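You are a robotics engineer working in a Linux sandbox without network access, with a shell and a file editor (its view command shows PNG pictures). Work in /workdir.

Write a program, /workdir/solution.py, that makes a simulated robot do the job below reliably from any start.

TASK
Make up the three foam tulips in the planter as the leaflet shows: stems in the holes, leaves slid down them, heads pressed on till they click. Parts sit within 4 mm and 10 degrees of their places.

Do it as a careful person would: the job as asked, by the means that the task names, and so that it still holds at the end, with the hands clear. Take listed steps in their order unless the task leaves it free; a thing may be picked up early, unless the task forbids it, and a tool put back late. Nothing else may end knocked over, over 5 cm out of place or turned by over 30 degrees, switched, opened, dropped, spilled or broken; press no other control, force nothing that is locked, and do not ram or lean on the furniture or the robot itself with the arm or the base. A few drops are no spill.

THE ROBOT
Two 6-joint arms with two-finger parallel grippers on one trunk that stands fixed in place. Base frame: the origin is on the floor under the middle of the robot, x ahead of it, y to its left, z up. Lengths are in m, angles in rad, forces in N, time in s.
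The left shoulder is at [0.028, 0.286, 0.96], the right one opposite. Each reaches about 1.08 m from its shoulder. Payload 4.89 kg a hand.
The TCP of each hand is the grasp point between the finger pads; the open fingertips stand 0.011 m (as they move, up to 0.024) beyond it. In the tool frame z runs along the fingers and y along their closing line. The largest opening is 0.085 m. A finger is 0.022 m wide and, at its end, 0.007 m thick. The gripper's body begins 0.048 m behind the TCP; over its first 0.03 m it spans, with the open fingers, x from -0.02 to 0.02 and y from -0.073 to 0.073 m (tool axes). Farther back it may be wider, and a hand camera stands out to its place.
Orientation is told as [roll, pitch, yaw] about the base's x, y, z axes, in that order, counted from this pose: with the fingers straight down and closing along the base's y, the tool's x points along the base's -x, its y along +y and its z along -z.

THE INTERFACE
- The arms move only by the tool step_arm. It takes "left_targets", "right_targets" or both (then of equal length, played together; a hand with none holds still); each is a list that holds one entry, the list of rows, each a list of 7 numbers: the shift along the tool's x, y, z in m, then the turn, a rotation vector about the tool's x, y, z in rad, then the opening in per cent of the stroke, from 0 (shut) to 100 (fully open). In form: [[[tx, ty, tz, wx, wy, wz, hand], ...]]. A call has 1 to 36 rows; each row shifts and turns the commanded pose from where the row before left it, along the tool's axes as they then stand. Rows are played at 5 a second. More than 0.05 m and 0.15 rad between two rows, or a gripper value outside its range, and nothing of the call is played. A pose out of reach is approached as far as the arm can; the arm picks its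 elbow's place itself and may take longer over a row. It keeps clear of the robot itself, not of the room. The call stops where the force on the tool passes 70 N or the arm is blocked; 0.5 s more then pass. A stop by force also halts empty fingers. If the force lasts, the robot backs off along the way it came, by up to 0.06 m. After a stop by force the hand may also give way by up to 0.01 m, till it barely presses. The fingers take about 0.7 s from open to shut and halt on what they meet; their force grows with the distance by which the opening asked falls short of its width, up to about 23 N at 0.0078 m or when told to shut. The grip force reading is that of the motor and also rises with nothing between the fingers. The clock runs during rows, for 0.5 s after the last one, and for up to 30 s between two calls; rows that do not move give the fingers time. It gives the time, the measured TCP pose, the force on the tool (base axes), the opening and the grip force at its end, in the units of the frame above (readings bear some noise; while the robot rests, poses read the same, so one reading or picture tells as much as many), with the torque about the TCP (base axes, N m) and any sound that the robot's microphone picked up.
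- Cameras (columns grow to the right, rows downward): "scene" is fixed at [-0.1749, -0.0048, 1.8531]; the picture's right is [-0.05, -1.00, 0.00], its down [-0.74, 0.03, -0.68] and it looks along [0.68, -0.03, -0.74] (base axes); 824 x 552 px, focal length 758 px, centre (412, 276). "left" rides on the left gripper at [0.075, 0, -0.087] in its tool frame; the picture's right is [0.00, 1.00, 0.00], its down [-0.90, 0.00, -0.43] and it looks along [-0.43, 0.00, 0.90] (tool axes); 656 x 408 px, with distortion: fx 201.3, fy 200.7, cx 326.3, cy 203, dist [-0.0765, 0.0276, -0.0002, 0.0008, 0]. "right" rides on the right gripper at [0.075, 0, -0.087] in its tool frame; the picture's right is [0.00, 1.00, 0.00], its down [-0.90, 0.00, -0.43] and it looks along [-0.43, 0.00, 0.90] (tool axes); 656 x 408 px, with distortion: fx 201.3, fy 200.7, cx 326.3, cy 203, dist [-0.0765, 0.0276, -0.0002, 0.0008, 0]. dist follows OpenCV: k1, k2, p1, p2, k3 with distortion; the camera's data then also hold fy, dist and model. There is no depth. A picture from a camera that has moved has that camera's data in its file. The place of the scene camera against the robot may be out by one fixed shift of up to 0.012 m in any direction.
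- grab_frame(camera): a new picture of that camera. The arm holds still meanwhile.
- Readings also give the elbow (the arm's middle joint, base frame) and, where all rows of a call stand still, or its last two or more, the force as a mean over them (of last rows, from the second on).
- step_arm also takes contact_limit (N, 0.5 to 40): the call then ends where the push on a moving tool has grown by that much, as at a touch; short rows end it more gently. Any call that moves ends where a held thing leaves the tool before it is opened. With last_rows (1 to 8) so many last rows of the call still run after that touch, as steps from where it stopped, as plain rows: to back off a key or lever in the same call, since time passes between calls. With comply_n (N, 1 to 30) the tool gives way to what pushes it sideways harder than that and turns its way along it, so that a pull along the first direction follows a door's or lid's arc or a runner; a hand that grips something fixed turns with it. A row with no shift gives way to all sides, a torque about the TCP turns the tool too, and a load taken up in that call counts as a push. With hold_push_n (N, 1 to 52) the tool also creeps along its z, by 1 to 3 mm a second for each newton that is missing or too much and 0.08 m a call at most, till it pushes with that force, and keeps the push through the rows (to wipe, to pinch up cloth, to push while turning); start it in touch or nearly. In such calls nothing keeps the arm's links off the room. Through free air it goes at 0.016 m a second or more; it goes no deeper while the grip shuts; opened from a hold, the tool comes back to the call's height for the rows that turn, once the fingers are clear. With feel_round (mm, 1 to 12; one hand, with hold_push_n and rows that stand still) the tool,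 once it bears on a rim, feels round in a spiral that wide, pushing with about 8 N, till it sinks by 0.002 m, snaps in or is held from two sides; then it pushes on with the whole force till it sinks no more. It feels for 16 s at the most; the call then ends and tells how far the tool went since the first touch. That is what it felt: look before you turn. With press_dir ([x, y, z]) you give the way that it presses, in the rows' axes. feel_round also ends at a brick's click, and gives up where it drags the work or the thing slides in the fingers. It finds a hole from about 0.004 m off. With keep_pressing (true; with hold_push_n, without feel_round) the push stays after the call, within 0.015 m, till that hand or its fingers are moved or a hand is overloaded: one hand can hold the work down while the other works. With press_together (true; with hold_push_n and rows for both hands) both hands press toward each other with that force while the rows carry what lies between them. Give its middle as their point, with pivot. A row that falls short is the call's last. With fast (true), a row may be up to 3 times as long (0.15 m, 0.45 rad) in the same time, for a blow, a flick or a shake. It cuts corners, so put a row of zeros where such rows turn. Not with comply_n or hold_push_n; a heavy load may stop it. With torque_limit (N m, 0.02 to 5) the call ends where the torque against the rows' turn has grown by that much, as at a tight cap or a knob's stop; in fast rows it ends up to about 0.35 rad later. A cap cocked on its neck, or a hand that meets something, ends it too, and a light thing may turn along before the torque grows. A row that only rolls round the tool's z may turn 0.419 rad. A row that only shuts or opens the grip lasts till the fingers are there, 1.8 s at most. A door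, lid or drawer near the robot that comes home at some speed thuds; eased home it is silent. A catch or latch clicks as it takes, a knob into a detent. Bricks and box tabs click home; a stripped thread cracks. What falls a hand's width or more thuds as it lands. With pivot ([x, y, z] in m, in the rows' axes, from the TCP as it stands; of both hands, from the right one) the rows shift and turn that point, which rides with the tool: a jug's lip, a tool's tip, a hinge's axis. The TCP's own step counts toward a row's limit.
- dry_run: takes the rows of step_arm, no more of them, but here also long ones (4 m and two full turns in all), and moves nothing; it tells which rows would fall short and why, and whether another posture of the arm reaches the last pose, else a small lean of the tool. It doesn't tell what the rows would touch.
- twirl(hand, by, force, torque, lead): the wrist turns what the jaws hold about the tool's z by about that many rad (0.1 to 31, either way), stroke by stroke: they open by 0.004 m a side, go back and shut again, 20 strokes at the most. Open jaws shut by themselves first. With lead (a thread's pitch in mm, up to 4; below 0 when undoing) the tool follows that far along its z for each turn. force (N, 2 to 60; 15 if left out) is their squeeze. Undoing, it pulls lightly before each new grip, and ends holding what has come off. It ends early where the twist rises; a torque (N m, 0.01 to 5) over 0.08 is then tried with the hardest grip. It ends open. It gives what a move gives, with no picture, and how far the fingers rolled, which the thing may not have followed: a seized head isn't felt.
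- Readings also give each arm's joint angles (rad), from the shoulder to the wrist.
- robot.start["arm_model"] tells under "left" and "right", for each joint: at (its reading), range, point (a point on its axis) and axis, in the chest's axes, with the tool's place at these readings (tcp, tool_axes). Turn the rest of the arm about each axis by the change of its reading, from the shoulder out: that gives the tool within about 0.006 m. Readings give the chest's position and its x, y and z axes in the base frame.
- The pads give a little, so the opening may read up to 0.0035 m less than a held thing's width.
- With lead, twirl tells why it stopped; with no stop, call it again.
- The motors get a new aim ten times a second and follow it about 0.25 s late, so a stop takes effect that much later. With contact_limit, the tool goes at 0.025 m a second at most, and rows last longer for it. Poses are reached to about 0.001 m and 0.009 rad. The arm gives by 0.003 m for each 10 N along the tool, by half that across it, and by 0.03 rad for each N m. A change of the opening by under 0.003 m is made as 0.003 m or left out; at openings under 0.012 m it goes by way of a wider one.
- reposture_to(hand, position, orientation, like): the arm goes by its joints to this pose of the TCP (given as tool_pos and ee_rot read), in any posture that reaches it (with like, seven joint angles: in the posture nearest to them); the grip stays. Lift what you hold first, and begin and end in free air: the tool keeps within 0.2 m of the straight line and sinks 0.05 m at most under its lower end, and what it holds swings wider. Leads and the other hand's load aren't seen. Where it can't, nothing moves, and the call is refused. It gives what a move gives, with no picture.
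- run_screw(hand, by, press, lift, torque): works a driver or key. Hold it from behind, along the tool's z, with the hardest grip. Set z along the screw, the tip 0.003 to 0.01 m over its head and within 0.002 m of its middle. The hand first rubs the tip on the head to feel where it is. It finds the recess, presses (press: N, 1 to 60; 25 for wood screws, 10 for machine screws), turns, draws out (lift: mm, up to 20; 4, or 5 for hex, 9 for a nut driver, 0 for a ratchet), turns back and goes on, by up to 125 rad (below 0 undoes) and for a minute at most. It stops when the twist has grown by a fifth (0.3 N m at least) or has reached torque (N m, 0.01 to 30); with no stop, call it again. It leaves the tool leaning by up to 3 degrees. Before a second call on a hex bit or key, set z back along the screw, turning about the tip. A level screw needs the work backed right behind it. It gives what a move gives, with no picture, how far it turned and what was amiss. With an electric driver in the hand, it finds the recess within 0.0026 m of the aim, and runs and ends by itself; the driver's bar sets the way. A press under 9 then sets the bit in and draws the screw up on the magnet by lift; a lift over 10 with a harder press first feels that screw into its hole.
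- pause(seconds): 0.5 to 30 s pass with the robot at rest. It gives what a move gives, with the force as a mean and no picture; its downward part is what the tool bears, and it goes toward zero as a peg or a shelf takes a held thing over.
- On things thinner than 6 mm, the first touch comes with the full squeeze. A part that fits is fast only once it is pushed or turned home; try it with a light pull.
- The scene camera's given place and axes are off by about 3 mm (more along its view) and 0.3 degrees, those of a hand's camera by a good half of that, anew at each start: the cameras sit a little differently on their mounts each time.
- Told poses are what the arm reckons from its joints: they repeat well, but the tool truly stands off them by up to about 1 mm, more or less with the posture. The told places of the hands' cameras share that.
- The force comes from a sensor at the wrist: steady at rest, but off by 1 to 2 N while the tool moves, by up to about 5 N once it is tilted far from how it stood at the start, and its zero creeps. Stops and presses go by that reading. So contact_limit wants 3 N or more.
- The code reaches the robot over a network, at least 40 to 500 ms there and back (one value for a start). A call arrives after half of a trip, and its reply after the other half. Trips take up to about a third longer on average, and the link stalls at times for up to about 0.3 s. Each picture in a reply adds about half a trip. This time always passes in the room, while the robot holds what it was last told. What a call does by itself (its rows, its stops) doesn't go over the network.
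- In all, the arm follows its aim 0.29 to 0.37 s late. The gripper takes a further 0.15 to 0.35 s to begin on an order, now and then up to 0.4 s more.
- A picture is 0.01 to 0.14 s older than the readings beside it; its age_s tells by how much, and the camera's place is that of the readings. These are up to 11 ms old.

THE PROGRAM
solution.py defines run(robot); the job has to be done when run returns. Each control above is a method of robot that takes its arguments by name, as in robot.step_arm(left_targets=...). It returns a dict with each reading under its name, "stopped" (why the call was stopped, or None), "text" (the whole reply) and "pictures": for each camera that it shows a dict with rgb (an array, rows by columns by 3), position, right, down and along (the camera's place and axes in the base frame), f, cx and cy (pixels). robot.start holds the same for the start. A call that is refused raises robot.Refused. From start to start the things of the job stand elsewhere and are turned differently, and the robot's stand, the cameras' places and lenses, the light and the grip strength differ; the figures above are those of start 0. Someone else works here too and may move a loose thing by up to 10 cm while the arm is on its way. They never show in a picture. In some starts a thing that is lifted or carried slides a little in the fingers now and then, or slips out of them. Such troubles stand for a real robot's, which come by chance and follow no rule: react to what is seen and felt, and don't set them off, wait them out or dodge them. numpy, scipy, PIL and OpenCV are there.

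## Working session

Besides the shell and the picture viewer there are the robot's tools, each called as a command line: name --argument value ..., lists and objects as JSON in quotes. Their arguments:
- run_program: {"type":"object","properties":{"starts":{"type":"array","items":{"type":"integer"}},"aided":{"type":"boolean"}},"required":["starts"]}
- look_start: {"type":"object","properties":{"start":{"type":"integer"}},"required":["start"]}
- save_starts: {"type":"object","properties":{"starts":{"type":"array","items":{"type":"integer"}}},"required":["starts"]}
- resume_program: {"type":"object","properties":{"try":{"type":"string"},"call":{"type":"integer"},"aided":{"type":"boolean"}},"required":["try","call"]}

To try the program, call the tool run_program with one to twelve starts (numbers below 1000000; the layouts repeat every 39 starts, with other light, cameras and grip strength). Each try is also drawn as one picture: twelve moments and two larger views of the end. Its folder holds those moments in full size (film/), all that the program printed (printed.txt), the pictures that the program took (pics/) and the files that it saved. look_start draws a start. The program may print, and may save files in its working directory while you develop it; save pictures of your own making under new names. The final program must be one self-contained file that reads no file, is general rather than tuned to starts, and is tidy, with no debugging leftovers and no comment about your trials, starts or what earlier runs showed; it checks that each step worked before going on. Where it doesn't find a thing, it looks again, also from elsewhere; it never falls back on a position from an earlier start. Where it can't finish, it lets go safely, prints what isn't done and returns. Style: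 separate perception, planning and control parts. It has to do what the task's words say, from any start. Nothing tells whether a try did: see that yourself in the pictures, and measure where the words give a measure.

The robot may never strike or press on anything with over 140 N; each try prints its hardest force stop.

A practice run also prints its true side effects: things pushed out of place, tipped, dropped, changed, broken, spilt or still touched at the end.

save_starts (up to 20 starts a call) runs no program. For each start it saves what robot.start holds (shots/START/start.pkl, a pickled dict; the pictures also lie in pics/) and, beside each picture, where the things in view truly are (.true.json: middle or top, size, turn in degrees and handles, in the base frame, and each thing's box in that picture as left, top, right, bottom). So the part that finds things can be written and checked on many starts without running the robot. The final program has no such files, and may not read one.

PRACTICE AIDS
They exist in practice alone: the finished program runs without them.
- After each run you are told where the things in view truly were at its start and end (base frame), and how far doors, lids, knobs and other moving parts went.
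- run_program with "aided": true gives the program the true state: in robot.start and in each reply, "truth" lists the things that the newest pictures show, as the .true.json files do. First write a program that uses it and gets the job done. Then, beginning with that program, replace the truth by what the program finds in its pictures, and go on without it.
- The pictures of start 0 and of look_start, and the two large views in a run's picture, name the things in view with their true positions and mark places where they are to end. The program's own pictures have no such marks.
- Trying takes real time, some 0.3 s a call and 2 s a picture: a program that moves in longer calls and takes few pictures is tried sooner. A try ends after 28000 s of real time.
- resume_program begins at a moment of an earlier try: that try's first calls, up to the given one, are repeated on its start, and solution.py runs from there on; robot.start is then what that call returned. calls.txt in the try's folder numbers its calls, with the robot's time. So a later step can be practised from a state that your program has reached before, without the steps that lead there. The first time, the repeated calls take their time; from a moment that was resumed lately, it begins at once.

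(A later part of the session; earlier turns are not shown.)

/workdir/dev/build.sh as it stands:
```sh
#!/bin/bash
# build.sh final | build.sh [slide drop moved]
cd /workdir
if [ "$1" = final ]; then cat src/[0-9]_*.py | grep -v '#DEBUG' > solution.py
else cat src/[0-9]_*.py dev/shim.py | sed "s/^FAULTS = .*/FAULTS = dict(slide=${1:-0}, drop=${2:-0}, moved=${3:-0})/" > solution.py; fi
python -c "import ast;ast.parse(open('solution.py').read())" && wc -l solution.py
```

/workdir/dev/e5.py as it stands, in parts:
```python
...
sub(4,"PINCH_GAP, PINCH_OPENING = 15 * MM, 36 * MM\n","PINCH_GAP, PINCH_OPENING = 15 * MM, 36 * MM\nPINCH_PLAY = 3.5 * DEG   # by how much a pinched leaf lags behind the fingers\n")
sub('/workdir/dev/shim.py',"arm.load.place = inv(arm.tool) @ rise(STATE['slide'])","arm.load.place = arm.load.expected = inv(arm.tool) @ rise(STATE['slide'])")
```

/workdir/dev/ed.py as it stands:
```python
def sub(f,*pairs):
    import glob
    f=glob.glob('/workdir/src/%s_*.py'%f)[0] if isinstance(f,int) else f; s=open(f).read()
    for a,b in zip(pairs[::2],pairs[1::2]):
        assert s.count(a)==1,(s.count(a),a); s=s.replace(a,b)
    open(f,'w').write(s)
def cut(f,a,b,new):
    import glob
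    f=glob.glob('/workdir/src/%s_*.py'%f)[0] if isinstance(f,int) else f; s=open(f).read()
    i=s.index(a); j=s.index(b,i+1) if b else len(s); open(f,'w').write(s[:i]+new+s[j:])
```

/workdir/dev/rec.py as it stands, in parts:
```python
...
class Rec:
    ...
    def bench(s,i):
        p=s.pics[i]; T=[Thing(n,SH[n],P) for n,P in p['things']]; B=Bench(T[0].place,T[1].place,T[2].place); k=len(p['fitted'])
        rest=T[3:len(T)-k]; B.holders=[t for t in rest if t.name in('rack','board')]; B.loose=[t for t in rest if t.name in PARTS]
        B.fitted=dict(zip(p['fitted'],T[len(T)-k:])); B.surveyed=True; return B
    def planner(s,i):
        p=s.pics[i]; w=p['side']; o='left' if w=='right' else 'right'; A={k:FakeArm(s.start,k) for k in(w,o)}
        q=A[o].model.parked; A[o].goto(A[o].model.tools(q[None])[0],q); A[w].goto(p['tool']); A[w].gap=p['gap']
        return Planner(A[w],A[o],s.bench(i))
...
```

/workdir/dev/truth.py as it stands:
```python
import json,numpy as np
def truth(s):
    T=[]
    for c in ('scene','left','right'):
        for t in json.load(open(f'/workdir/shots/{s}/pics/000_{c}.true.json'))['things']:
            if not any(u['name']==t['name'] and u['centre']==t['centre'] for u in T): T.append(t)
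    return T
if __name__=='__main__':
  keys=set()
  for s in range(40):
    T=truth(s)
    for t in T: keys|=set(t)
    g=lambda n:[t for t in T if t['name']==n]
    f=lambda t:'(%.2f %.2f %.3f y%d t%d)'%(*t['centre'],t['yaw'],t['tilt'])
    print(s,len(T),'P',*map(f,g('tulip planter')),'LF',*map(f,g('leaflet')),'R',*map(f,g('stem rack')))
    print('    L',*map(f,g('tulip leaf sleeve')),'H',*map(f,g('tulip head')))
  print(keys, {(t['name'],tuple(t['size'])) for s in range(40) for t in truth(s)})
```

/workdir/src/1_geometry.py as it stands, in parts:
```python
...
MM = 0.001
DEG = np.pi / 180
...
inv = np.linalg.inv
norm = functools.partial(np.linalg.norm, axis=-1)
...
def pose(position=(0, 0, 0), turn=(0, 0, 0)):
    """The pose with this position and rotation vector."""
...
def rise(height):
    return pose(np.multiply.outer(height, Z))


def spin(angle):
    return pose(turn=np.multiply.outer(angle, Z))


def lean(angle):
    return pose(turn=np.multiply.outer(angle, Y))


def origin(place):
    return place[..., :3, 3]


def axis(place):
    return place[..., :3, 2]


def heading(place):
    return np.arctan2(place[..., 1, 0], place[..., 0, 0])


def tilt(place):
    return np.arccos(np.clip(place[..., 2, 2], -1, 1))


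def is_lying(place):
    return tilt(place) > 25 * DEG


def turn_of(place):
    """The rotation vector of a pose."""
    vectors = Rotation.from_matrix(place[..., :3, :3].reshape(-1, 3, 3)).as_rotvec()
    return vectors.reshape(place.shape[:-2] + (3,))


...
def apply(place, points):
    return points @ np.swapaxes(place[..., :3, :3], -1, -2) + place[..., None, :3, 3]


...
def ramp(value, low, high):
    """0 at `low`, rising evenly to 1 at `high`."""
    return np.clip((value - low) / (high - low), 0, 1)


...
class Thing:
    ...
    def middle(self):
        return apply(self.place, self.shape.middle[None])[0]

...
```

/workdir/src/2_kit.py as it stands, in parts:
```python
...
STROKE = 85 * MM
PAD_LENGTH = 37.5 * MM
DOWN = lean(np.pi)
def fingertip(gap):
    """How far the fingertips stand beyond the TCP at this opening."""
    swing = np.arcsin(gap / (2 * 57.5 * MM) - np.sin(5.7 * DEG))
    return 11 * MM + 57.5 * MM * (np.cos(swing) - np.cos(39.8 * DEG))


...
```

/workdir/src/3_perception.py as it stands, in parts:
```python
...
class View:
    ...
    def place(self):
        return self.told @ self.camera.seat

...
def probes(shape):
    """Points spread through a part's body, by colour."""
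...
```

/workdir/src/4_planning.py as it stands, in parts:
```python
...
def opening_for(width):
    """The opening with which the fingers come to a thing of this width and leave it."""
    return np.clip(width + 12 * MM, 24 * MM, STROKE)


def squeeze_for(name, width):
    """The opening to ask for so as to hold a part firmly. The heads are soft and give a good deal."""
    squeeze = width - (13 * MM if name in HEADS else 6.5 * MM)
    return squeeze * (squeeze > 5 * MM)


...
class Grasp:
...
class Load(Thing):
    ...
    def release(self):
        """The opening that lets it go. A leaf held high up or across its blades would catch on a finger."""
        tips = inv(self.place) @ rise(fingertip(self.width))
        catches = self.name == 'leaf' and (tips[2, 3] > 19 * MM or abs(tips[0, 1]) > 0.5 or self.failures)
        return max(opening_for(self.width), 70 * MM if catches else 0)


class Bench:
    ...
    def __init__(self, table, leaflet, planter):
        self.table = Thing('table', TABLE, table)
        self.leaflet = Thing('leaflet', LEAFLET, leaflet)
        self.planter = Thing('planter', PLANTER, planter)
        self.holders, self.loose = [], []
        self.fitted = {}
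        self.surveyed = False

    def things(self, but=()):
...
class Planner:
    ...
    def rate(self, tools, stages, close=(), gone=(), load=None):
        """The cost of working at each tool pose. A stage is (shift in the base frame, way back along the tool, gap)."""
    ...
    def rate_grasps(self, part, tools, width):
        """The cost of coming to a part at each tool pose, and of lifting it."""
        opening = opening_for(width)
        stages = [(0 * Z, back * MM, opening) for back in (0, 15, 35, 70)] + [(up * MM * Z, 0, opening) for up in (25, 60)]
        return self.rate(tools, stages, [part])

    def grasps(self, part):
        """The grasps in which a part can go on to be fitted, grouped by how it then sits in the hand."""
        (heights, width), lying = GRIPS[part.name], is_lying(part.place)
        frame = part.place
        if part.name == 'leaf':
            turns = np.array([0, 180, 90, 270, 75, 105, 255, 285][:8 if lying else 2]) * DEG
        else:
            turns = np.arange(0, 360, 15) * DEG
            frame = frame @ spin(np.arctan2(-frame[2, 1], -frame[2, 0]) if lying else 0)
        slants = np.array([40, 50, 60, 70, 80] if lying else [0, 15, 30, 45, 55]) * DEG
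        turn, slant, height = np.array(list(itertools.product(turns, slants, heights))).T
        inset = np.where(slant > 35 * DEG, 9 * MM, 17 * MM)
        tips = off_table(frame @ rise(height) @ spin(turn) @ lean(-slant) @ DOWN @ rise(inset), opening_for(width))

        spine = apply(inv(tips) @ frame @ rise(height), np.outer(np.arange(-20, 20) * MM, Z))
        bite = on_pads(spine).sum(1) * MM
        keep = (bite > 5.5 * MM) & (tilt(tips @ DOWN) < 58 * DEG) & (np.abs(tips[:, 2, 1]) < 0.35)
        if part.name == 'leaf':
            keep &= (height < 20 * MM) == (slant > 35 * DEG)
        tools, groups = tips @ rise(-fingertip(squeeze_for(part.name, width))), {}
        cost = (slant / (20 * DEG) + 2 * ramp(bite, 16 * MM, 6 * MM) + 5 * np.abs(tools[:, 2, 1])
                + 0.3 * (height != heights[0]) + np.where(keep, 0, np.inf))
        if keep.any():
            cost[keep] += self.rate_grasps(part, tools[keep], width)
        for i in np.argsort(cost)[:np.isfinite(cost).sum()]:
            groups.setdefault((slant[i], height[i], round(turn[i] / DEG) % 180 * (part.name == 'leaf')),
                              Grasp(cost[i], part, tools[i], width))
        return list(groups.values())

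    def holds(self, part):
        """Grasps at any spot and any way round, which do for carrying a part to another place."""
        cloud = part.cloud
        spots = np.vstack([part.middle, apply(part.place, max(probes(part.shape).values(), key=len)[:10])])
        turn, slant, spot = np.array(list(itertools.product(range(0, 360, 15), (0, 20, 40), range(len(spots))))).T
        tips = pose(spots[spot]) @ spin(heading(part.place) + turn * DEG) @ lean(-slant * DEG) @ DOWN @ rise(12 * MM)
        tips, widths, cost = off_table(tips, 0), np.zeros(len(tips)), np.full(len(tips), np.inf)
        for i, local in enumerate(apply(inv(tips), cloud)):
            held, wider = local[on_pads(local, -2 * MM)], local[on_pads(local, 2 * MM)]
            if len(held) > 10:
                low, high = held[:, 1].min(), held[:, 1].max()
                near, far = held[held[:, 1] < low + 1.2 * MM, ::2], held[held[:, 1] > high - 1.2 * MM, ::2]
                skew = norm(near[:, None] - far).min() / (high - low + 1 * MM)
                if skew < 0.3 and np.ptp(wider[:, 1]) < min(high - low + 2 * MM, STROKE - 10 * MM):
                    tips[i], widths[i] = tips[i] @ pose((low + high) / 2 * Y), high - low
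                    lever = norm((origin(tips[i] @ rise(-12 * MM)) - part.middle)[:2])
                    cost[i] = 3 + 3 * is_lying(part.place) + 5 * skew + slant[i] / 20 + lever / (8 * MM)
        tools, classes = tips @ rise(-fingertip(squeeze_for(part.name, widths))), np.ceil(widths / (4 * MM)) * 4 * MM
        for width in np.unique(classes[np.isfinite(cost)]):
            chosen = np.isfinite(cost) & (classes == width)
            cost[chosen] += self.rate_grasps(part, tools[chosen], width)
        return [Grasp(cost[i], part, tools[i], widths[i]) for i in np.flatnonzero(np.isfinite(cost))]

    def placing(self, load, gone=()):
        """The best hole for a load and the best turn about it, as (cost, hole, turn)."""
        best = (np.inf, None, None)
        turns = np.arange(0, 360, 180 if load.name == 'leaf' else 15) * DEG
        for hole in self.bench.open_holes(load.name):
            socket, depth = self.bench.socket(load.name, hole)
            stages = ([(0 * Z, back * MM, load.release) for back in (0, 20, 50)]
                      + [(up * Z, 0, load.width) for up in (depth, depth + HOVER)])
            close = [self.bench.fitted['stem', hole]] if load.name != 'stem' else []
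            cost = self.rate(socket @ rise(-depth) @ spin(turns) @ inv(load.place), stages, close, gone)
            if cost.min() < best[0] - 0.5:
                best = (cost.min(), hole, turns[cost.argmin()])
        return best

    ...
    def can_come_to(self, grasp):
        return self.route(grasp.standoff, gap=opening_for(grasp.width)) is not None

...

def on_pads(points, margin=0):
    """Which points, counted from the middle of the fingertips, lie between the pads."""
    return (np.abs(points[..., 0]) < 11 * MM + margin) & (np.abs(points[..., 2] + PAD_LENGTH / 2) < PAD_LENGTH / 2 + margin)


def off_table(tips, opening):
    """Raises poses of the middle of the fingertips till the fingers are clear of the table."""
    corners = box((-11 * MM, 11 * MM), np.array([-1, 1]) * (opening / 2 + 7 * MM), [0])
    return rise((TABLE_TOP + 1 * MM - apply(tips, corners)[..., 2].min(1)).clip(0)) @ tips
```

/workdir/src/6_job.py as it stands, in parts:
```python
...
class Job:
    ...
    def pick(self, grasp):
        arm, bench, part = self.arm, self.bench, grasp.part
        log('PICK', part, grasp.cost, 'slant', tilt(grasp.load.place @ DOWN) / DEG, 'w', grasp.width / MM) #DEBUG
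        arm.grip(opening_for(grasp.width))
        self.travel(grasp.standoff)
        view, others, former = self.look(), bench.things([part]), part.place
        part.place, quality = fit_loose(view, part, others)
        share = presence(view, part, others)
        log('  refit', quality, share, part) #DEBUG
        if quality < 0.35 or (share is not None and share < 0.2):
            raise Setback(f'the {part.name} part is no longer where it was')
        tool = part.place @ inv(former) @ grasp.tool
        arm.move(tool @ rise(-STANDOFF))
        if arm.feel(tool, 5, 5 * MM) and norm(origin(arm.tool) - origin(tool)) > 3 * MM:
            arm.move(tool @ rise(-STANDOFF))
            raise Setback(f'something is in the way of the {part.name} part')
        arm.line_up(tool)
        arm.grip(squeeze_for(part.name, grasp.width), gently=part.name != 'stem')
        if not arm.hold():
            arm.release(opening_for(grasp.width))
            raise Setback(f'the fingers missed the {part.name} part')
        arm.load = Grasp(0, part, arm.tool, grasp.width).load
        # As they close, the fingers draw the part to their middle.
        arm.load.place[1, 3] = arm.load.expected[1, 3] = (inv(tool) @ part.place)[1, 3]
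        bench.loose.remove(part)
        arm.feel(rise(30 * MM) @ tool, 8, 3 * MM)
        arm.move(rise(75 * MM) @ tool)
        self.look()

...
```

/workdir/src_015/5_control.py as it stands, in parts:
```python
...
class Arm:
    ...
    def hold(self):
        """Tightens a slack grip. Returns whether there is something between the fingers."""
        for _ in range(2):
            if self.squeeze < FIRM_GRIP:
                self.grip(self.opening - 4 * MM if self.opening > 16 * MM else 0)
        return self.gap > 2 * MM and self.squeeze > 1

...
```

```bash
cd /workdir && cp -r src src_020 && cat > /tmp/e1.py <<'EOF'
import sys; sys.path.insert(0,'/workdir/dev')
from ed import *
cut(4,"    def holds(self, part):","    def placing(self",'''    def holds(self, part):
        """Grasps at any spot and any way round, which do for carrying a part to another place."""
        cloud = part.cloud
        spine = np.outer([0.5, 1, 1.35, 1.5, 1.65], part.shape.middle)
        spots = apply(part.place, np.vstack([spine, max(probes(part.shape).values(), key=len)[:12]]))
        turn, slant, spot = np.array(list(itertools.product(range(0, 360, 15), (0, 20, 40), range(len(spots))))).T
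        tips = pose(spots[spot]) @ spin(heading(part.place) + turn * DEG) @ lean(-slant * DEG) @ DOWN @ rise(12 * MM)
        tips = off_table(tips, 0)
        centres, widths, cost = np.transpose([clasp(local) for local in apply(inv(tips), cloud)])
        tips = tips @ pose(np.outer(centres, Y))
        lever = norm((origin(tips @ rise(-12 * MM)) - part.middle)[:, :2])
        cost += 3 + 3 * is_lying(part.place) + slant / 20 + lever / (8 * MM)
        tools, classes = tips @ rise(-fingertip(squeeze_for(part.name, widths))), np.ceil(widths / (4 * MM)) * 4 * MM
        for width in np.unique(classes[np.isfinite(cost)]):
            chosen = np.isfinite(cost) & (classes == width)
            cost[chosen] += self.rate_grasps(part, tools[chosen], width)
        return [Grasp(cost[i], part, tools[i], widths[i]) for i in np.flatnonzero(np.isfinite(cost))]

''')
cut(4,"def on_pads(points","def off_table",'''def on_pads(points):
    """How far within the outline of the pads points lie, counted from the middle of the fingertips."""
    return np.minimum(11 * MM - np.abs(points[..., 0]), PAD_LENGTH / 2 - np.abs(points[..., 2] + PAD_LENGTH / 2))


def clasp(points):
    """How the fingers would close on a part's points, as (middle, width, cost).

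    The two contacts should face each other and lie well within the pads, or the part spins out.
    """
    held, wider = points[on_pads(points) > 2 * MM], points[on_pads(points) > -2 * MM]
    if len(held) > 10:
        low, high = held[:, 1].min(), held[:, 1].max()
        near, far = held[held[:, 1] < low + 1.2 * MM], held[held[:, 1] > high - 1.2 * MM]
        skew = norm(near[:, None, ::2] - far[:, ::2]).min() / (high - low + 1 * MM)
        if skew < 0.25 and np.ptp(wider[:, 1]) < min(high - low + 2 * MM, STROKE - 10 * MM):
            within = min(on_pads(near).max(), on_pads(far).max())
            return (low + high) / 2, high - low, 15 * skew + 6 * ramp(within, 7 * MM, 2 * MM)
    return 0, 0, np.inf


''')
sub(4,"bite = on_pads(spine).sum(1) * MM","bite = (on_pads(spine) > 0).sum(1) * MM",
"""        return self.rate(tools, stages, [part])
""","""        cost = self.rate(tools, stages, [part])
        for tool in self.bench.misses:
            change = inv(tool) @ tools
            cost += 5 * ((norm(origin(change)) < 15 * MM) & (norm(turn_of(change)) < 25 * DEG))
        return cost
""",
"""        self.fitted = {}
        self.surveyed""","""        self.fitted = {}
        self.misses = []    # the tool poses of grasps that have failed
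        self.surveyed""")
sub(6,"""        if not arm.hold():
            arm.release(opening_for(grasp.width))
""","""        if not arm.hold():
            bench.misses.append(tool)
            arm.release(opening_for(grasp.width))
""")
EOF
python /tmp/e1.py && grep -n "on_pads" src/*.py && dev/build.sh && cat dev/lib.py | head -30 && cat > dev/t49.py <<'EOF'
from rec import *
import time
for d,i in (('020_start60',47),('020_start60',31),('020_start60',77),('020_start53',36),('013_start21',47)):
    R=Rec(d); P=R.planner(i); B=P.bench
    for part in [t for t in B.loose if t.name=='leaf']:
        t0=time.time(); G=sorted(P.holds(part),key=lambda g:g.cost); print(d,i,part.middle.round(3),round(tilt(part.place)/DEG),len(G),round(time.time()-t0,1))
        for g in G[:5]:
            tips=g.tool@rise(fingertip(squeeze_for('leaf',g.width))); L=inv(part.place)@tips
            print('   ',round(g.cost,1),'w',round(g.width*1e3),'tips',(origin(L)*1e3).round(),'z',axis(L).round(2),'y',L[:3,1].round(2),round(clasp(apply(inv(tips),part.cloud))[2],1),P.can_come_to(g))
EOF
cd dev && python t49.py
```

```text
src/4_planning.py:270:        bite = (on_pads(spine) > 0).sum(1) * MM
src/4_planning.py:426:def on_pads(points):
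src/4_planning.py:436:    held, wider = points[on_pads(points) > 2 * MM], points[on_pads(points) > -2 * MM]
src/4_planning.py:442:            within = min(on_pads(near).max(), on_pads(far).max())
2140 solution.py
import sys,glob,pickle,time,os
for f in sorted(glob.glob('/workdir/src/[0-9]_*.py')): exec(compile(open(f).read(),f,'exec'))
import cam as C
log=lambda *a:None
from truth import truth
np.set_printoptions(precision=2,suppress=True,linewidth=170)
def tool_of(r,side): return pose(r[side+'_tool_pos'],Rotation.from_euler('xyz',r[side+'_ee_rot']).as_rotvec())@DOWN
def start_views(s):
    st=pickle.load(open(f'/workdir/shots/{s}/start.pkl','rb')); cams={c:Camera() for c in st['pictures']}
    return st,cams,[View(p,cams[c],[] if c=='scene' else [Thing('hand',gripper(.085),tool_of(st,c))]) for c,p in st['pictures'].items()]
def tpose(t,h): return pose(np.array(t['centre'])-Z*h)@spin(t['yaw']*DEG)
def overlay(view,items,k=4,r=45,centre=None,others=(),gamma=.8):
    c=view.project(items[0].middle if centre is None else centre); M=np.array([[-1/k,0,c[0]+r],[0,-1/k,c[1]+r]])
    im=cv2.warpAffine((255*(view.rgb/255)**gamma).astype(np.uint8),M,(int(2*r*k),)*2,flags=cv2.INTER_CUBIC|cv2.WARP_INVERSE_MAP)
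    for t in items:
        pts,n,col=outline(view,t.shape,t.place,others)
        for q in (c+r-view.project(pts))*k: cv2.circle(im,tuple(np.round(q).astype(int)),1,(255,0,0),-1)
    return im
020_start60 47 [0.23 0.51 0.76] 1 27 0.6
    7.4 w 62 tips [-0.  8. 65.] z [-0.01  0.63 -0.77] y [-1.    0.    0.01] 0.1 True
    7.5 w 62 tips [-0.  8. 65.] z [-0.01  0.63 -0.77] y [-1.    0.    0.01] 0.1 True
    7.6 w 62 tips [-0.  4. 63.] z [-0.01  0.33 -0.94] y [-1.    0.    0.01] 0.1 True
    7.7 w 62 tips [-0.  4. 63.] z [-0.01  0.33 -0.94] y [-1.    0.    0.01] 0.1 True
    7.7 w 62 tips [-0.  4. 50.] z [-0.01  0.33 -0.94] y [-1.    0.    0.01] 0.1 True
020_start60 31 [0.33 0.55 0.77] 0 126 0.8
    4.5 w 62 tips [-0.  0. 62.] z [-0. -0. -1.] y [ 1. -0. -0.] 0.0 True
    4.6 w 62 tips [-0.  0. 62.] z [-0. -0. -1.] y [ 1. -0. -0.] 0.0 True
    4.7 w 62 tips [-0. -0. 50.] z [-0. -0. -1.] y [ 1. -0. -0.] 0.0 True
    4.7 w 62 tips [-0. -0. 44.] z [-0. -0. -1.] y [ 1. -0. -0.] 0.0 True
    4.8 w 62 tips [-0.  4. 63.] z [-0.    0.34 -0.94] y [-1.  0.  0.] 0.0 True
020_start60 31 [0.23 0.51 0.76] 0 24 0.3
    7.6 w 62 tips [-0.  4. 63.] z [-0.01  0.34 -0.94] y [-1.    0.    0.01] 0.1 True
    7.7 w 62 tips [-0.  4. 50.] z [-0.01  0.34 -0.94] y [-1.    0.    0.01] 0.1 True
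    7.8 w 62 tips [-0.  4. 63.] z [-0.01  0.34 -0.94] y [-1.    0.    0.01] 0.1 True
    8.8 w 58 tips [-0.  4. 45.] z [ 0.08  0.33 -0.94] y [-0.97  0.26  0.  ] 1.9 True
    9.9 w 62 tips [-0.  4. 45.] z [-0.01  0.34 -0.94] y [-1.    0.    0.01] 2.2 True
020_start60 77 [0.23 0.51 0.76] 0 25 0.5
    7.9 w 58 tips [ 1.  8. 52.] z [ 0.16  0.62 -0.77] y [-0.97  0.26  0.  ] 2.6 True
    8.5 w 58 tips [-0.  4. 45.] z [ 0.08  0.33 -0.94] y [-0.97  0.26  0.  ] 1.9 True
    10.5 w 58 tips [-2. -3. 63.] z [ 0.08  0.33 -0.94] y [-0.97  0.26  0.  ] 3.5 True
    10.6 w 21 tips [-10.   2.  52.] z [ 0.62  0.16 -0.77] y [-0.26  0.97 -0.  ] 1.2 True
    11.0 w 21 tips [-7.  2. 44.] z [ 0.62  0.16 -0.77] y [-0.26  0.97 -0.  ] 1.8 True
020_start53 36 [0.36 0.12 0.73] 87 136 1.0
    9.4 w 21 tips [ 0. -8. 22.] z [ 0.03 -1.   -0.05] y [1.   0.03 0.  ] 1.3 True
    9.4 w 21 tips [ 0. -8. 22.] z [ 0.03 -1.   -0.05] y [-1.   -0.03 -0.  ] 1.3 True
    9.6 w 55 tips [  8. -10.  60.] z [ 0.03 -1.   -0.05] y [ 0.87 -0.    0.5 ] 0.4 True
    9.6 w 55 tips [  7. -10.  60.] z [ 0.03 -1.   -0.05] y [ 0.87 -0.    0.5 ] 0.4 True
    9.8 w 55 tips [  8. -10.  60.] z [ 0.03 -1.   -0.05] y [-0.87  0.   -0.5 ] 0.4 True
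013_start21 47 [0.23 0.51 0.76] 1 32 0.5
    7.1 w 62 tips [ 0. -7. 65.] z [ 0.01 -0.63 -0.77] y [ 1.   -0.    0.01] 0.1 True
    7.1 w 62 tips [ 0. -4. 63.] z [ 0.01 -0.33 -0.94] y [ 1.   -0.    0.01] 0.1 True
    7.1 w 62 tips [ 0. -7. 65.] z [ 0.01 -0.63 -0.77] y [ 1.   -0.    0.01] 0.1 True
    7.2 w 62 tips [ 0. -4. 63.] z [ 0.01 -0.33 -0.94] y [ 1.   -0.    0.01] 0.1 True
    7.5 w 62 tips [ 0. -4. 50.] z [ 0.01 -0.33 -0.94] y [ 1.   -0.    0.01] 0.1 True
```

run_program --starts '[60,99,80,82,83,84,86,87,98,102,107]' --aided true

```text
start 60: the program ran to its end; ended at 694 s after 317 calls; force stops 0; side effects: none; picture: runs/021_start60/film.png
truly, at the start (base frame, m): tulip planter middle [0.621, 0.489, 0.749], turned 2.0 degrees; tulip stem middle [0.862, 0.474, 0.796], turned -13.0 degrees; tulip stem middle [0.877, 0.534, 0.796], turned -13.0 degrees; tulip stem middle [0.891, 0.595, 0.796], turned -13.0 degrees; tulip leaf sleeve middle [0.334, 0.555, 0.767], turned 7.0 degrees; tulip leaf sleeve middle [0.226, 0.513, 0.757], turned -67.0 degrees; tulip leaf sleeve middle [0.33, 0.364, 0.757], turned -172.0 degrees; tulip head middle [0.252, 0.622, 0.75], turned -138.0 degrees; tulip head middle [0.758, 0.453, 0.75], turned 64.0 degrees; tulip head middle [0.329, 0.645, 0.75], turned 26.0 degrees; leaf board middle [0.34, 0.476, 0.733], turned 0.0 degrees
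truly, at the end (base frame, m): tulip planter middle [0.621, 0.489, 0.749], turned 2.0 degrees; tulip stem middle [0.571, 0.487, 0.798], turned -6.0 degrees; tulip stem middle [0.671, 0.49, 0.798], turned -11.0 degrees; tulip stem middle [0.621, 0.489, 0.818], turned -19.0 degrees; tulip leaf sleeve middle [0.621, 0.489, 0.813], turned -113.0 degrees; tulip leaf sleeve middle [0.671, 0.49, 0.813], turned -115.0 degrees; tulip leaf sleeve middle [0.571, 0.487, 0.813], turned -119.0 degrees; tulip head middle [0.573, 0.487, 0.884], turned 162.0 degrees; tulip head middle [0.622, 0.488, 0.904], turned 68.0 degrees; tulip head middle [0.672, 0.49, 0.884], turned -8.0 degrees
The three tulips are made up.

start 99: the program ran to its end; ended at 761 s after 322 calls; force stops 0; side effects: none; picture: runs/021_start99/film.png
truly, at the start (base frame, m): tulip planter middle [0.621, 0.489, 0.749], turned 2.0 degrees; tulip stem middle [0.862, 0.474, 0.796], turned -13.0 degrees; tulip stem middle [0.877, 0.534, 0.796], turned -13.0 degrees; tulip stem middle [0.891, 0.595, 0.796], turned -13.0 degrees; tulip leaf sleeve middle [0.334, 0.555, 0.767], turned 7.0 degrees; tulip leaf sleeve middle [0.226, 0.513, 0.757], turned -67.0 degrees; tulip leaf sleeve middle [0.33, 0.364, 0.757], turned -172.0 degrees; tulip head middle [0.252, 0.622, 0.75], turned -138.0 degrees; tulip head middle [0.758, 0.453, 0.75], turned 64.0 degrees; tulip head middle [0.329, 0.645, 0.75], turned 26.0 degrees; leaf board middle [0.34, 0.476, 0.733], turned 0.0 degrees
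truly, at the end (base frame, m): tulip planter middle [0.621, 0.489, 0.749], turned 2.0 degrees; tulip stem middle [0.67, 0.49, 0.798], turned -3.0 degrees; tulip stem middle [0.57, 0.487, 0.798], turned -15.0 degrees; tulip stem middle [0.621, 0.488, 0.818], turned -17.0 degrees; tulip leaf sleeve middle [0.571, 0.487, 0.813], turned -114.0 degrees; tulip leaf sleeve middle [0.671, 0.49, 0.813], turned -113.0 degrees; tulip leaf sleeve middle [0.621, 0.489, 0.813], turned 66.0 degrees; tulip head middle [0.569, 0.485, 0.884], turned -166.0 degrees; tulip head middle [0.62, 0.486, 0.904], turned 75.0 degrees; tulip head middle [0.669, 0.49, 0.884], turned -16.0 degrees
The three tulips are made up.

start 80: the program ran to its end; ended at 668 s after 283 calls; force stops 0; side effects: none; picture: runs/021_start80/film.png
truly, at the start (base frame, m): tulip planter middle [0.705, -0.179, 0.749], turned -167.0 degrees; tulip stem middle [0.813, -0.386, 0.796], turned -54.0 degrees; tulip stem middle [0.864, -0.35, 0.796], turned -54.0 degrees; tulip stem middle [0.914, -0.314, 0.796], turned -54.0 degrees; tulip leaf sleeve middle [0.64, 0.151, 0.767], turned -17.0 degrees; tulip leaf sleeve middle [0.597, 0.084, 0.767], turned 96.0 degrees; tulip leaf sleeve middle [0.427, 0.018, 0.757], turned -167.0 degrees; tulip head middle [0.632, -0.087, 0.75], turned 156.0 degrees; tulip head middle [0.471, 0.169, 0.75], turned -1.0 degrees; tulip head middle [0.794, -0.277, 0.75], turned 54.0 degrees; leaf board middle [0.595, 0.117, 0.733], turned -44.0 degrees; flower board middle [0.581, -0.049, 0.73], turned -45.0 degrees; leaflet middle [0.865, -0.036, 0.853], turned -46.0 degrees; stem rack middle [0.862, -0.349, 0.736], turned -54.0 degrees
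truly, at the end (base frame, m): tulip planter middle [0.705, -0.179, 0.749], turned -167.0 degrees; tulip stem middle [0.754, -0.168, 0.798], turned -33.0 degrees; tulip stem middle [0.656, -0.189, 0.798], turned -47.0 degrees; tulip stem middle [0.704, -0.178, 0.818], turned -35.0 degrees; tulip leaf sleeve middle [0.754, -0.167, 0.813], turned -101.0 degrees; tulip leaf sleeve middle [0.656, -0.189, 0.813], turned 76.0 degrees; tulip leaf sleeve middle [0.705, -0.178, 0.813], turned 78.0 degrees; tulip head middle [0.753, -0.168, 0.884], turned 147.0 degrees; tulip head middle [0.701, -0.178, 0.904], turned 108.0 degrees; tulip head middle [0.654, -0.188, 0.884], turned 65.0 degrees
Setback: the yellow part is no longer where it was
The three tulips are made up.

start 82: the program ran to its end; ended at 528 s after 271 calls; force stops 0; side effects: none; picture: runs/021_start82/film.png
truly, at the start (base frame, m): tulip planter middle [0.817, -0.151, 0.749], turned -47.0 degrees; tulip stem middle [0.878, -0.345, 0.796], turned -47.0 degrees; tulip stem middle [0.924, -0.303, 0.796], turned -47.0 degrees; tulip stem middle [0.969, -0.261, 0.796], turned -47.0 degrees; tulip leaf sleeve middle [0.782, -0.247, 0.757], turned -178.0 degrees; tulip leaf sleeve middle [0.478, 0.053, 0.757], turned -113.0 degrees; tulip leaf sleeve middle [0.519, 0.141, 0.757], turned -141.0 degrees; tulip head middle [0.651, -0.16, 0.75], turned -88.0 degrees; tulip head middle [0.702, -0.201, 0.75], turned 97.0 degrees; tulip head middle [0.707, 0.098, 0.75], turned 14.0 degrees; leaf board middle [0.577, 0.026, 0.733], turned -45.0 degrees; flower board middle [0.651, -0.049, 0.73], turned -45.0 degrees
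truly, at the end (base frame, m): tulip planter middle [0.817, -0.151, 0.749], turned -47.0 degrees; tulip stem middle [0.782, -0.114, 0.798], turned -25.0 degrees; tulip stem middle [0.851, -0.188, 0.798], turned -33.0 degrees; tulip stem middle [0.816, -0.15, 0.818], turned -39.0 degrees; tulip leaf sleeve middle [0.783, -0.114, 0.813], turned -163.0 degrees; tulip leaf sleeve middle [0.817, -0.151, 0.813], turned -168.0 degrees; tulip leaf sleeve middle [0.851, -0.188, 0.813], turned -164.0 degrees; tulip head middle [0.781, -0.113, 0.884], turned -90.0 degrees; tulip head middle [0.816, -0.15, 0.904], turned 103.0 degrees; tulip head middle [0.851, -0.188, 0.884], turned -9.0 degrees
The three tulips are made up.

start 83: the program ran to its end; ended at 567 s after 251 calls; force stops 0; side effects: none; picture: runs/021_start83/film.png
truly, at the start (base frame, m): tulip planter middle [0.742, -0.065, 0.749], turned -44.0 degrees; tulip stem middle [0.87, -0.285, 0.796], turned -60.0 degrees; tulip stem middle [0.924, -0.253, 0.796], turned -60.0 degrees; tulip stem middle [0.977, -0.222, 0.796], turned -60.0 degrees; tulip leaf sleeve middle [0.404, 0.097, 0.757], turned 160.0 degrees; tulip leaf sleeve middle [0.501, 0.194, 0.757], turned 170.0 degrees; tulip leaf sleeve middle [0.676, -0.173, 0.757], turned -169.0 degrees; tulip head middle [0.64, -0.098, 0.75], turned -149.0 degrees; tulip head middle [0.576, 0.25, 0.75], turned 180.0 degrees; tulip head middle [0.499, -0.036, 0.75], turned -163.0 degrees; leaf board middle [0.506, 0.096, 0.733], turned -45.0 degrees; flower board middle [0.581, 0.022, 0.73], turned -45.0 degrees; leaflet middle [0.841, 0.063, 0.853], turned -45.0 degrees; stem rack middle [0.922, -0.252, 0.736], turned -60.0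 degrees
truly, at the end (base frame, m): tulip planter middle [0.742, -0.065, 0.749], turned -44.0 degrees; tulip stem middle [0.706, -0.031, 0.798], turned -36.0 degrees; tulip stem middle [0.777, -0.1, 0.798], turned -45.0 degrees; tulip stem middle [0.741, -0.065, 0.818], turned -48.0 degrees; tulip leaf sleeve middle [0.705, -0.03, 0.813], turned -161.0 degrees; tulip leaf sleeve middle [0.778, -0.1, 0.813], turned -162.0 degrees; tulip leaf sleeve middle [0.741, -0.065, 0.813], turned -158.0 degrees; tulip head middle [0.707, -0.031, 0.884], turned -143.0 degrees; tulip head middle [0.741, -0.064, 0.904], turned 175.0 degrees; tulip head middle [0.776, -0.1, 0.884], turned -175.0 degrees
The three tulips are made up.

start 84: the program ran to its end; ended at 693 s after 282 calls; force stops 0; side effects: none; picture: runs/021_start84/film.png
truly, at the start (base frame, m): tulip planter middle [0.732, -0.158, 0.749], turned -146.0 degrees; tulip stem middle [0.784, -0.279, 0.796], turned -61.0 degrees; tulip stem middle [0.838, -0.249, 0.796], turned -61.0 degrees; tulip stem middle [0.893, -0.219, 0.796], turned -61.0 degrees; tulip leaf sleeve middle [0.648, -0.118, 0.757], turned 25.0 degrees; tulip leaf sleeve middle [0.601, 0.11, 0.767], turned 4.0 degrees; tulip leaf sleeve middle [0.554, 0.212, 0.757], turned 108.0 degrees; tulip head middle [0.464, 0.181, 0.75], turned -93.0 degrees; tulip head middle [0.664, 0.012, 0.76], turned 111.0 degrees; tulip head middle [0.596, -0.029, 0.76], turned -29.0 degrees; leaf board middle [0.551, 0.079, 0.733], turned -44.0 degrees; flower board middle [0.614, -0.018, 0.73], turned -38.0 degrees; leaflet middle [0.896, -0.002, 0.853], turned -48.0 degrees; stem rack middle [0.837, -0.248, 0.736], turned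 -61.0 degrees
truly, at the end (base frame, m): tulip planter middle [0.732, -0.158, 0.749], turned -146.0 degrees; tulip stem middle [0.773, -0.13, 0.798], turned -50.0 degrees; tulip stem middle [0.69, -0.186, 0.798], turned -61.0 degrees; tulip stem middle [0.731, -0.157, 0.818], turned -45.0 degrees; tulip leaf sleeve middle [0.773, -0.129, 0.813], turned -83.0 degrees; tulip leaf sleeve middle [0.69, -0.186, 0.813], turned -84.0 degrees; tulip leaf sleeve middle [0.732, -0.157, 0.813], turned 97.0 degrees; tulip head middle [0.772, -0.13, 0.884], turned -129.0 degrees; tulip head middle [0.73, -0.157, 0.904], turned 71.0 degrees; tulip head middle [0.689, -0.187, 0.884], turned -41.0 degrees
The three tulips are made up.

start 86: the program ran to its end; ended at 617 s after 277 calls; force stops 0; side effects: none; picture: runs/021_start86/film.png
truly, at the start (base frame, m): tulip planter middle [0.677, -0.146, 0.749], turned -79.0 degrees; tulip stem middle [0.838, -0.389, 0.796], turned -25.0 degrees; tulip stem middle [0.864, -0.333, 0.796], turned -25.0 degrees; tulip stem middle [0.891, -0.276, 0.796], turned -25.0 degrees; tulip leaf sleeve middle [0.402, 0.051, 0.757], turned -30.0 degrees; tulip leaf sleeve middle [0.524, 0.211, 0.757], turned 22.0 degrees; tulip leaf sleeve middle [0.512, 0.0, 0.767], turned 132.0 degrees; tulip head middle [0.627, 0.153, 0.75], turned 69.0 degrees; tulip head middle [0.817, -0.233, 0.75], turned -72.0 degrees; tulip head middle [0.607, 0.026, 0.76], turned 118.0 degrees; leaf board middle [0.506, 0.026, 0.733], turned -45.0 degrees; flower board middle [0.581, -0.049, 0.73], turned -45.0 degrees; leaflet middle [0.843, -0.002, 0.853], turned -45.0 degrees; stem rack middle [0.863, -0.333, 0.736], turned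 -25.0 degrees
truly, at the end (base frame, m): tulip planter middle [0.677, -0.146, 0.749], turned -79.0 degrees; tulip stem middle [0.676, -0.147, 0.818], turned -6.0 degrees; tulip stem middle [0.686, -0.196, 0.798], turned -16.0 degrees; tulip stem middle [0.668, -0.097, 0.798], turned -6.0 degrees; tulip leaf sleeve middle [0.677, -0.146, 0.813], turned -19.0 degrees; tulip leaf sleeve middle [0.668, -0.097, 0.813], turned -12.0 degrees; tulip leaf sleeve middle [0.686, -0.196, 0.813], turned -17.0 degrees; tulip head middle [0.669, -0.097, 0.884], turned 44.0 degrees; tulip head middle [0.676, -0.147, 0.904], turned -60.0 degrees; tulip head middle [0.687, -0.196, 0.884], turned 100.0 degrees
The three tulips are made up.

start 87: the program ran to its end; ended at 670 s after 300 calls; force stops 0; side effects: none; picture: runs/021_start87/film.png
truly, at the start (base frame, m): tulip planter middle [0.764, -0.195, 0.749], turned -29.0 degrees; tulip stem middle [0.82, -0.373, 0.796], turned -40.0 degrees; tulip stem middle [0.859, -0.325, 0.796], turned -40.0 degrees; tulip stem middle [0.899, -0.277, 0.796], turned -40.0 degrees; tulip leaf sleeve middle [0.431, 0.036, 0.757], turned 94.0 degrees; tulip leaf sleeve middle [0.527, 0.089, 0.757], turned -130.0 degrees; tulip leaf sleeve middle [0.638, 0.106, 0.757], turned -109.0 degrees; tulip head middle [0.679, -0.068, 0.76], turned 40.0 degrees; tulip head middle [0.676, -0.265, 0.75], turned -75.0 degrees; tulip head middle [0.562, -0.18, 0.75], turned 155.0 degrees; leaf board middle [0.542, -0.01, 0.733], turned -45.0 degrees; flower board middle [0.616, -0.084, 0.73], turned -45.0 degrees
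truly, at the end (base frame, m): tulip planter middle [0.764, -0.195, 0.749], turned -29.0 degrees; tulip stem middle [0.72, -0.172, 0.798], turned -36.0 degrees; tulip stem middle [0.809, -0.219, 0.798], turned -25.0 degrees; tulip stem middle [0.763, -0.195, 0.818], turned -30.0 degrees; tulip leaf sleeve middle [0.764, -0.195, 0.813], turned 35.0 degrees; tulip leaf sleeve middle [0.72, -0.171, 0.813], turned -144.0 degrees; tulip leaf sleeve middle [0.808, -0.219, 0.813], turned 36.0 degrees; tulip head middle [0.718, -0.173, 0.884], turned 27.0 degrees; tulip head middle [0.761, -0.195, 0.904], turned -113.0 degrees; tulip head middle [0.81, -0.219, 0.884], turned 144.0 degrees
The three tulips are made up.

start 98: the program ran to its end; ended at 815 s after 319 calls; force stops 0; side effects: none; picture: runs/021_start98/film.png
truly, at the start (base frame, m): tulip planter middle [0.706, -0.186, 0.749], turned -175.0 degrees; tulip stem middle [0.841, -0.399, 0.796], turned -28.0 degrees; tulip stem middle [0.869, -0.344, 0.796], turned -28.0 degrees; tulip stem middle [0.898, -0.289, 0.796], turned -28.0 degrees; tulip leaf sleeve middle [0.513, 0.045, 0.767], turned 36.0 degrees; tulip leaf sleeve middle [0.482, 0.136, 0.757], turned -78.0 degrees; tulip leaf sleeve middle [0.65, 0.162, 0.757], turned 121.0 degrees; tulip head middle [0.76, -0.306, 0.75], turned -97.0 degrees; tulip head middle [0.593, -0.128, 0.75], turned -152.0 degrees; tulip head middle [0.537, -0.093, 0.76], turned -45.0 degrees; leaf board middle [0.516, 0.032, 0.733], turned -46.0 degrees; stem rack middle [0.868, -0.344, 0.736], turned -28.0 degrees; flower board middle [0.581, -0.049, 0.73], turned -45.0 degrees; leaflet middle [0.864, -0.029, 0.853], turned -44.0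 degrees
truly, at the end (base frame, m): tulip planter middle [0.706, -0.186, 0.749], turned -175.0 degrees; tulip stem middle [0.655, -0.19, 0.798], turned -16.0 degrees; tulip stem middle [0.756, -0.183, 0.798], turned -19.0 degrees; tulip stem middle [0.706, -0.186, 0.818], turned -15.0 degrees; tulip leaf sleeve middle [0.755, -0.182, 0.813], turned -114.0 degrees; tulip leaf sleeve middle [0.706, -0.186, 0.813], turned -114.0 degrees; tulip leaf sleeve middle [0.656, -0.19, 0.813], turned 69.0 degrees; tulip head middle [0.756, -0.184, 0.884], turned -83.0 degrees; tulip head middle [0.706, -0.186, 0.904], turned 148.0 degrees; tulip head middle [0.654, -0.191, 0.884], turned -62.0 degrees
The three tulips are made up.

start 102: the program ran to its end; ended at 675 s after 294 calls; force stops 0; side effects: none; picture: runs/021_start102/film.png
truly, at the start (base frame, m): tulip planter middle [0.81, -0.169, 0.749], turned -39.0 degrees; tulip stem middle [0.882, -0.375, 0.796], turned -32.0 degrees; tulip stem middle [0.914, -0.322, 0.796], turned -32.0 degrees; tulip stem middle [0.947, -0.27, 0.796], turned -32.0 degrees; tulip leaf sleeve middle [0.446, 0.053, 0.757], turned 98.0 degrees; tulip leaf sleeve middle [0.528, 0.082, 0.739], turned -45.0 degrees; tulip leaf sleeve middle [0.643, 0.13, 0.757], turned 99.0 degrees; tulip head middle [0.577, -0.084, 0.76], turned -118.0 degrees; tulip head middle [0.667, 0.0, 0.76], turned 176.0 degrees; tulip head middle [0.7, -0.201, 0.75], turned 89.0 degrees; leaf board middle [0.577, 0.025, 0.733], turned -45.0 degrees; stem rack middle [0.913, -0.322, 0.736], turned -32.0 degrees; flower board middle [0.634, -0.054, 0.73], turned -43.0 degrees
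truly, at the end (base frame, m): tulip planter middle [0.81, -0.169, 0.749], turned -39.0 degrees; tulip stem middle [0.772, -0.137, 0.798], turned -21.0 degrees; tulip stem middle [0.849, -0.201, 0.798], turned -21.0 degrees; tulip stem middle [0.81, -0.169, 0.818], turned -27.0 degrees; tulip leaf sleeve middle [0.81, -0.169, 0.813], turned 26.0 degrees; tulip leaf sleeve middle [0.849, -0.201, 0.813], turned -153.0 degrees; tulip leaf sleeve middle [0.771, -0.137, 0.813], turned 20.0 degrees; tulip head middle [0.772, -0.137, 0.884], turned -117.0 degrees; tulip head middle [0.81, -0.17, 0.904], turned -174.0 degrees; tulip head middle [0.849, -0.201, 0.884], turned 87.0 degrees
The three tulips are made up.

start 107: the program ran to its end; ended at 724 s after 325 calls; force stops 0; side effects: none; picture: runs/021_start107/film.png
truly, at the start (base frame, m): tulip planter middle [0.742, -0.165, 0.749], turned 45.0 degrees; tulip stem middle [0.843, -0.344, 0.796], turned -36.0 degrees; tulip stem middle [0.879, -0.293, 0.796], turned -36.0 degrees; tulip stem middle [0.915, -0.243, 0.796], turned -36.0 degrees; tulip leaf sleeve middle [0.511, 0.0, 0.767], turned -131.0 degrees; tulip leaf sleeve middle [0.654, 0.129, 0.733], turned -43.0 degrees; tulip leaf sleeve middle [0.665, 0.168, 0.757], turned 159.0 degrees; tulip head middle [0.639, -0.041, 0.76], turned -59.0 degrees; tulip head middle [0.43, 0.091, 0.75], turned 118.0 degrees; tulip head middle [0.509, 0.103, 0.75], turned 118.0 degrees; leaf board middle [0.577, 0.025, 0.733], turned -45.0 degrees; stem rack middle [0.877, -0.293, 0.736], turned -36.0 degrees; flower board middle [0.658, -0.069, 0.73], turned -55.0 degrees; leaflet middle [0.892, -0.006, 0.853], turned -46.0 degrees
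truly, at the end (base frame, m): tulip planter middle [0.742, -0.165, 0.749], turned 45.0 degrees; tulip stem middle [0.777, -0.129, 0.798], turned -14.0 degrees; tulip stem middle [0.706, -0.199, 0.798], turned -22.0 degrees; tulip stem middle [0.742, -0.164, 0.818], turned -39.0 degrees; tulip leaf sleeve middle [0.706, -0.2, 0.813], turned 107.0 degrees; tulip leaf sleeve middle [0.778, -0.129, 0.813], turned -68.0 degrees; tulip leaf sleeve middle [0.742, -0.164, 0.813], turned 111.0 degrees; tulip head middle [0.705, -0.199, 0.884], turned -68.0 degrees; tulip head middle [0.741, -0.162, 0.904], turned 74.0 degrees; tulip head middle [0.776, -0.128, 0.884], turned 88.0 degrees
Setback: a move was stopped in row 4 (right hand): the held thing left the tool
Setback: the leaf part is not in the hand
The three tulips are made up.
```

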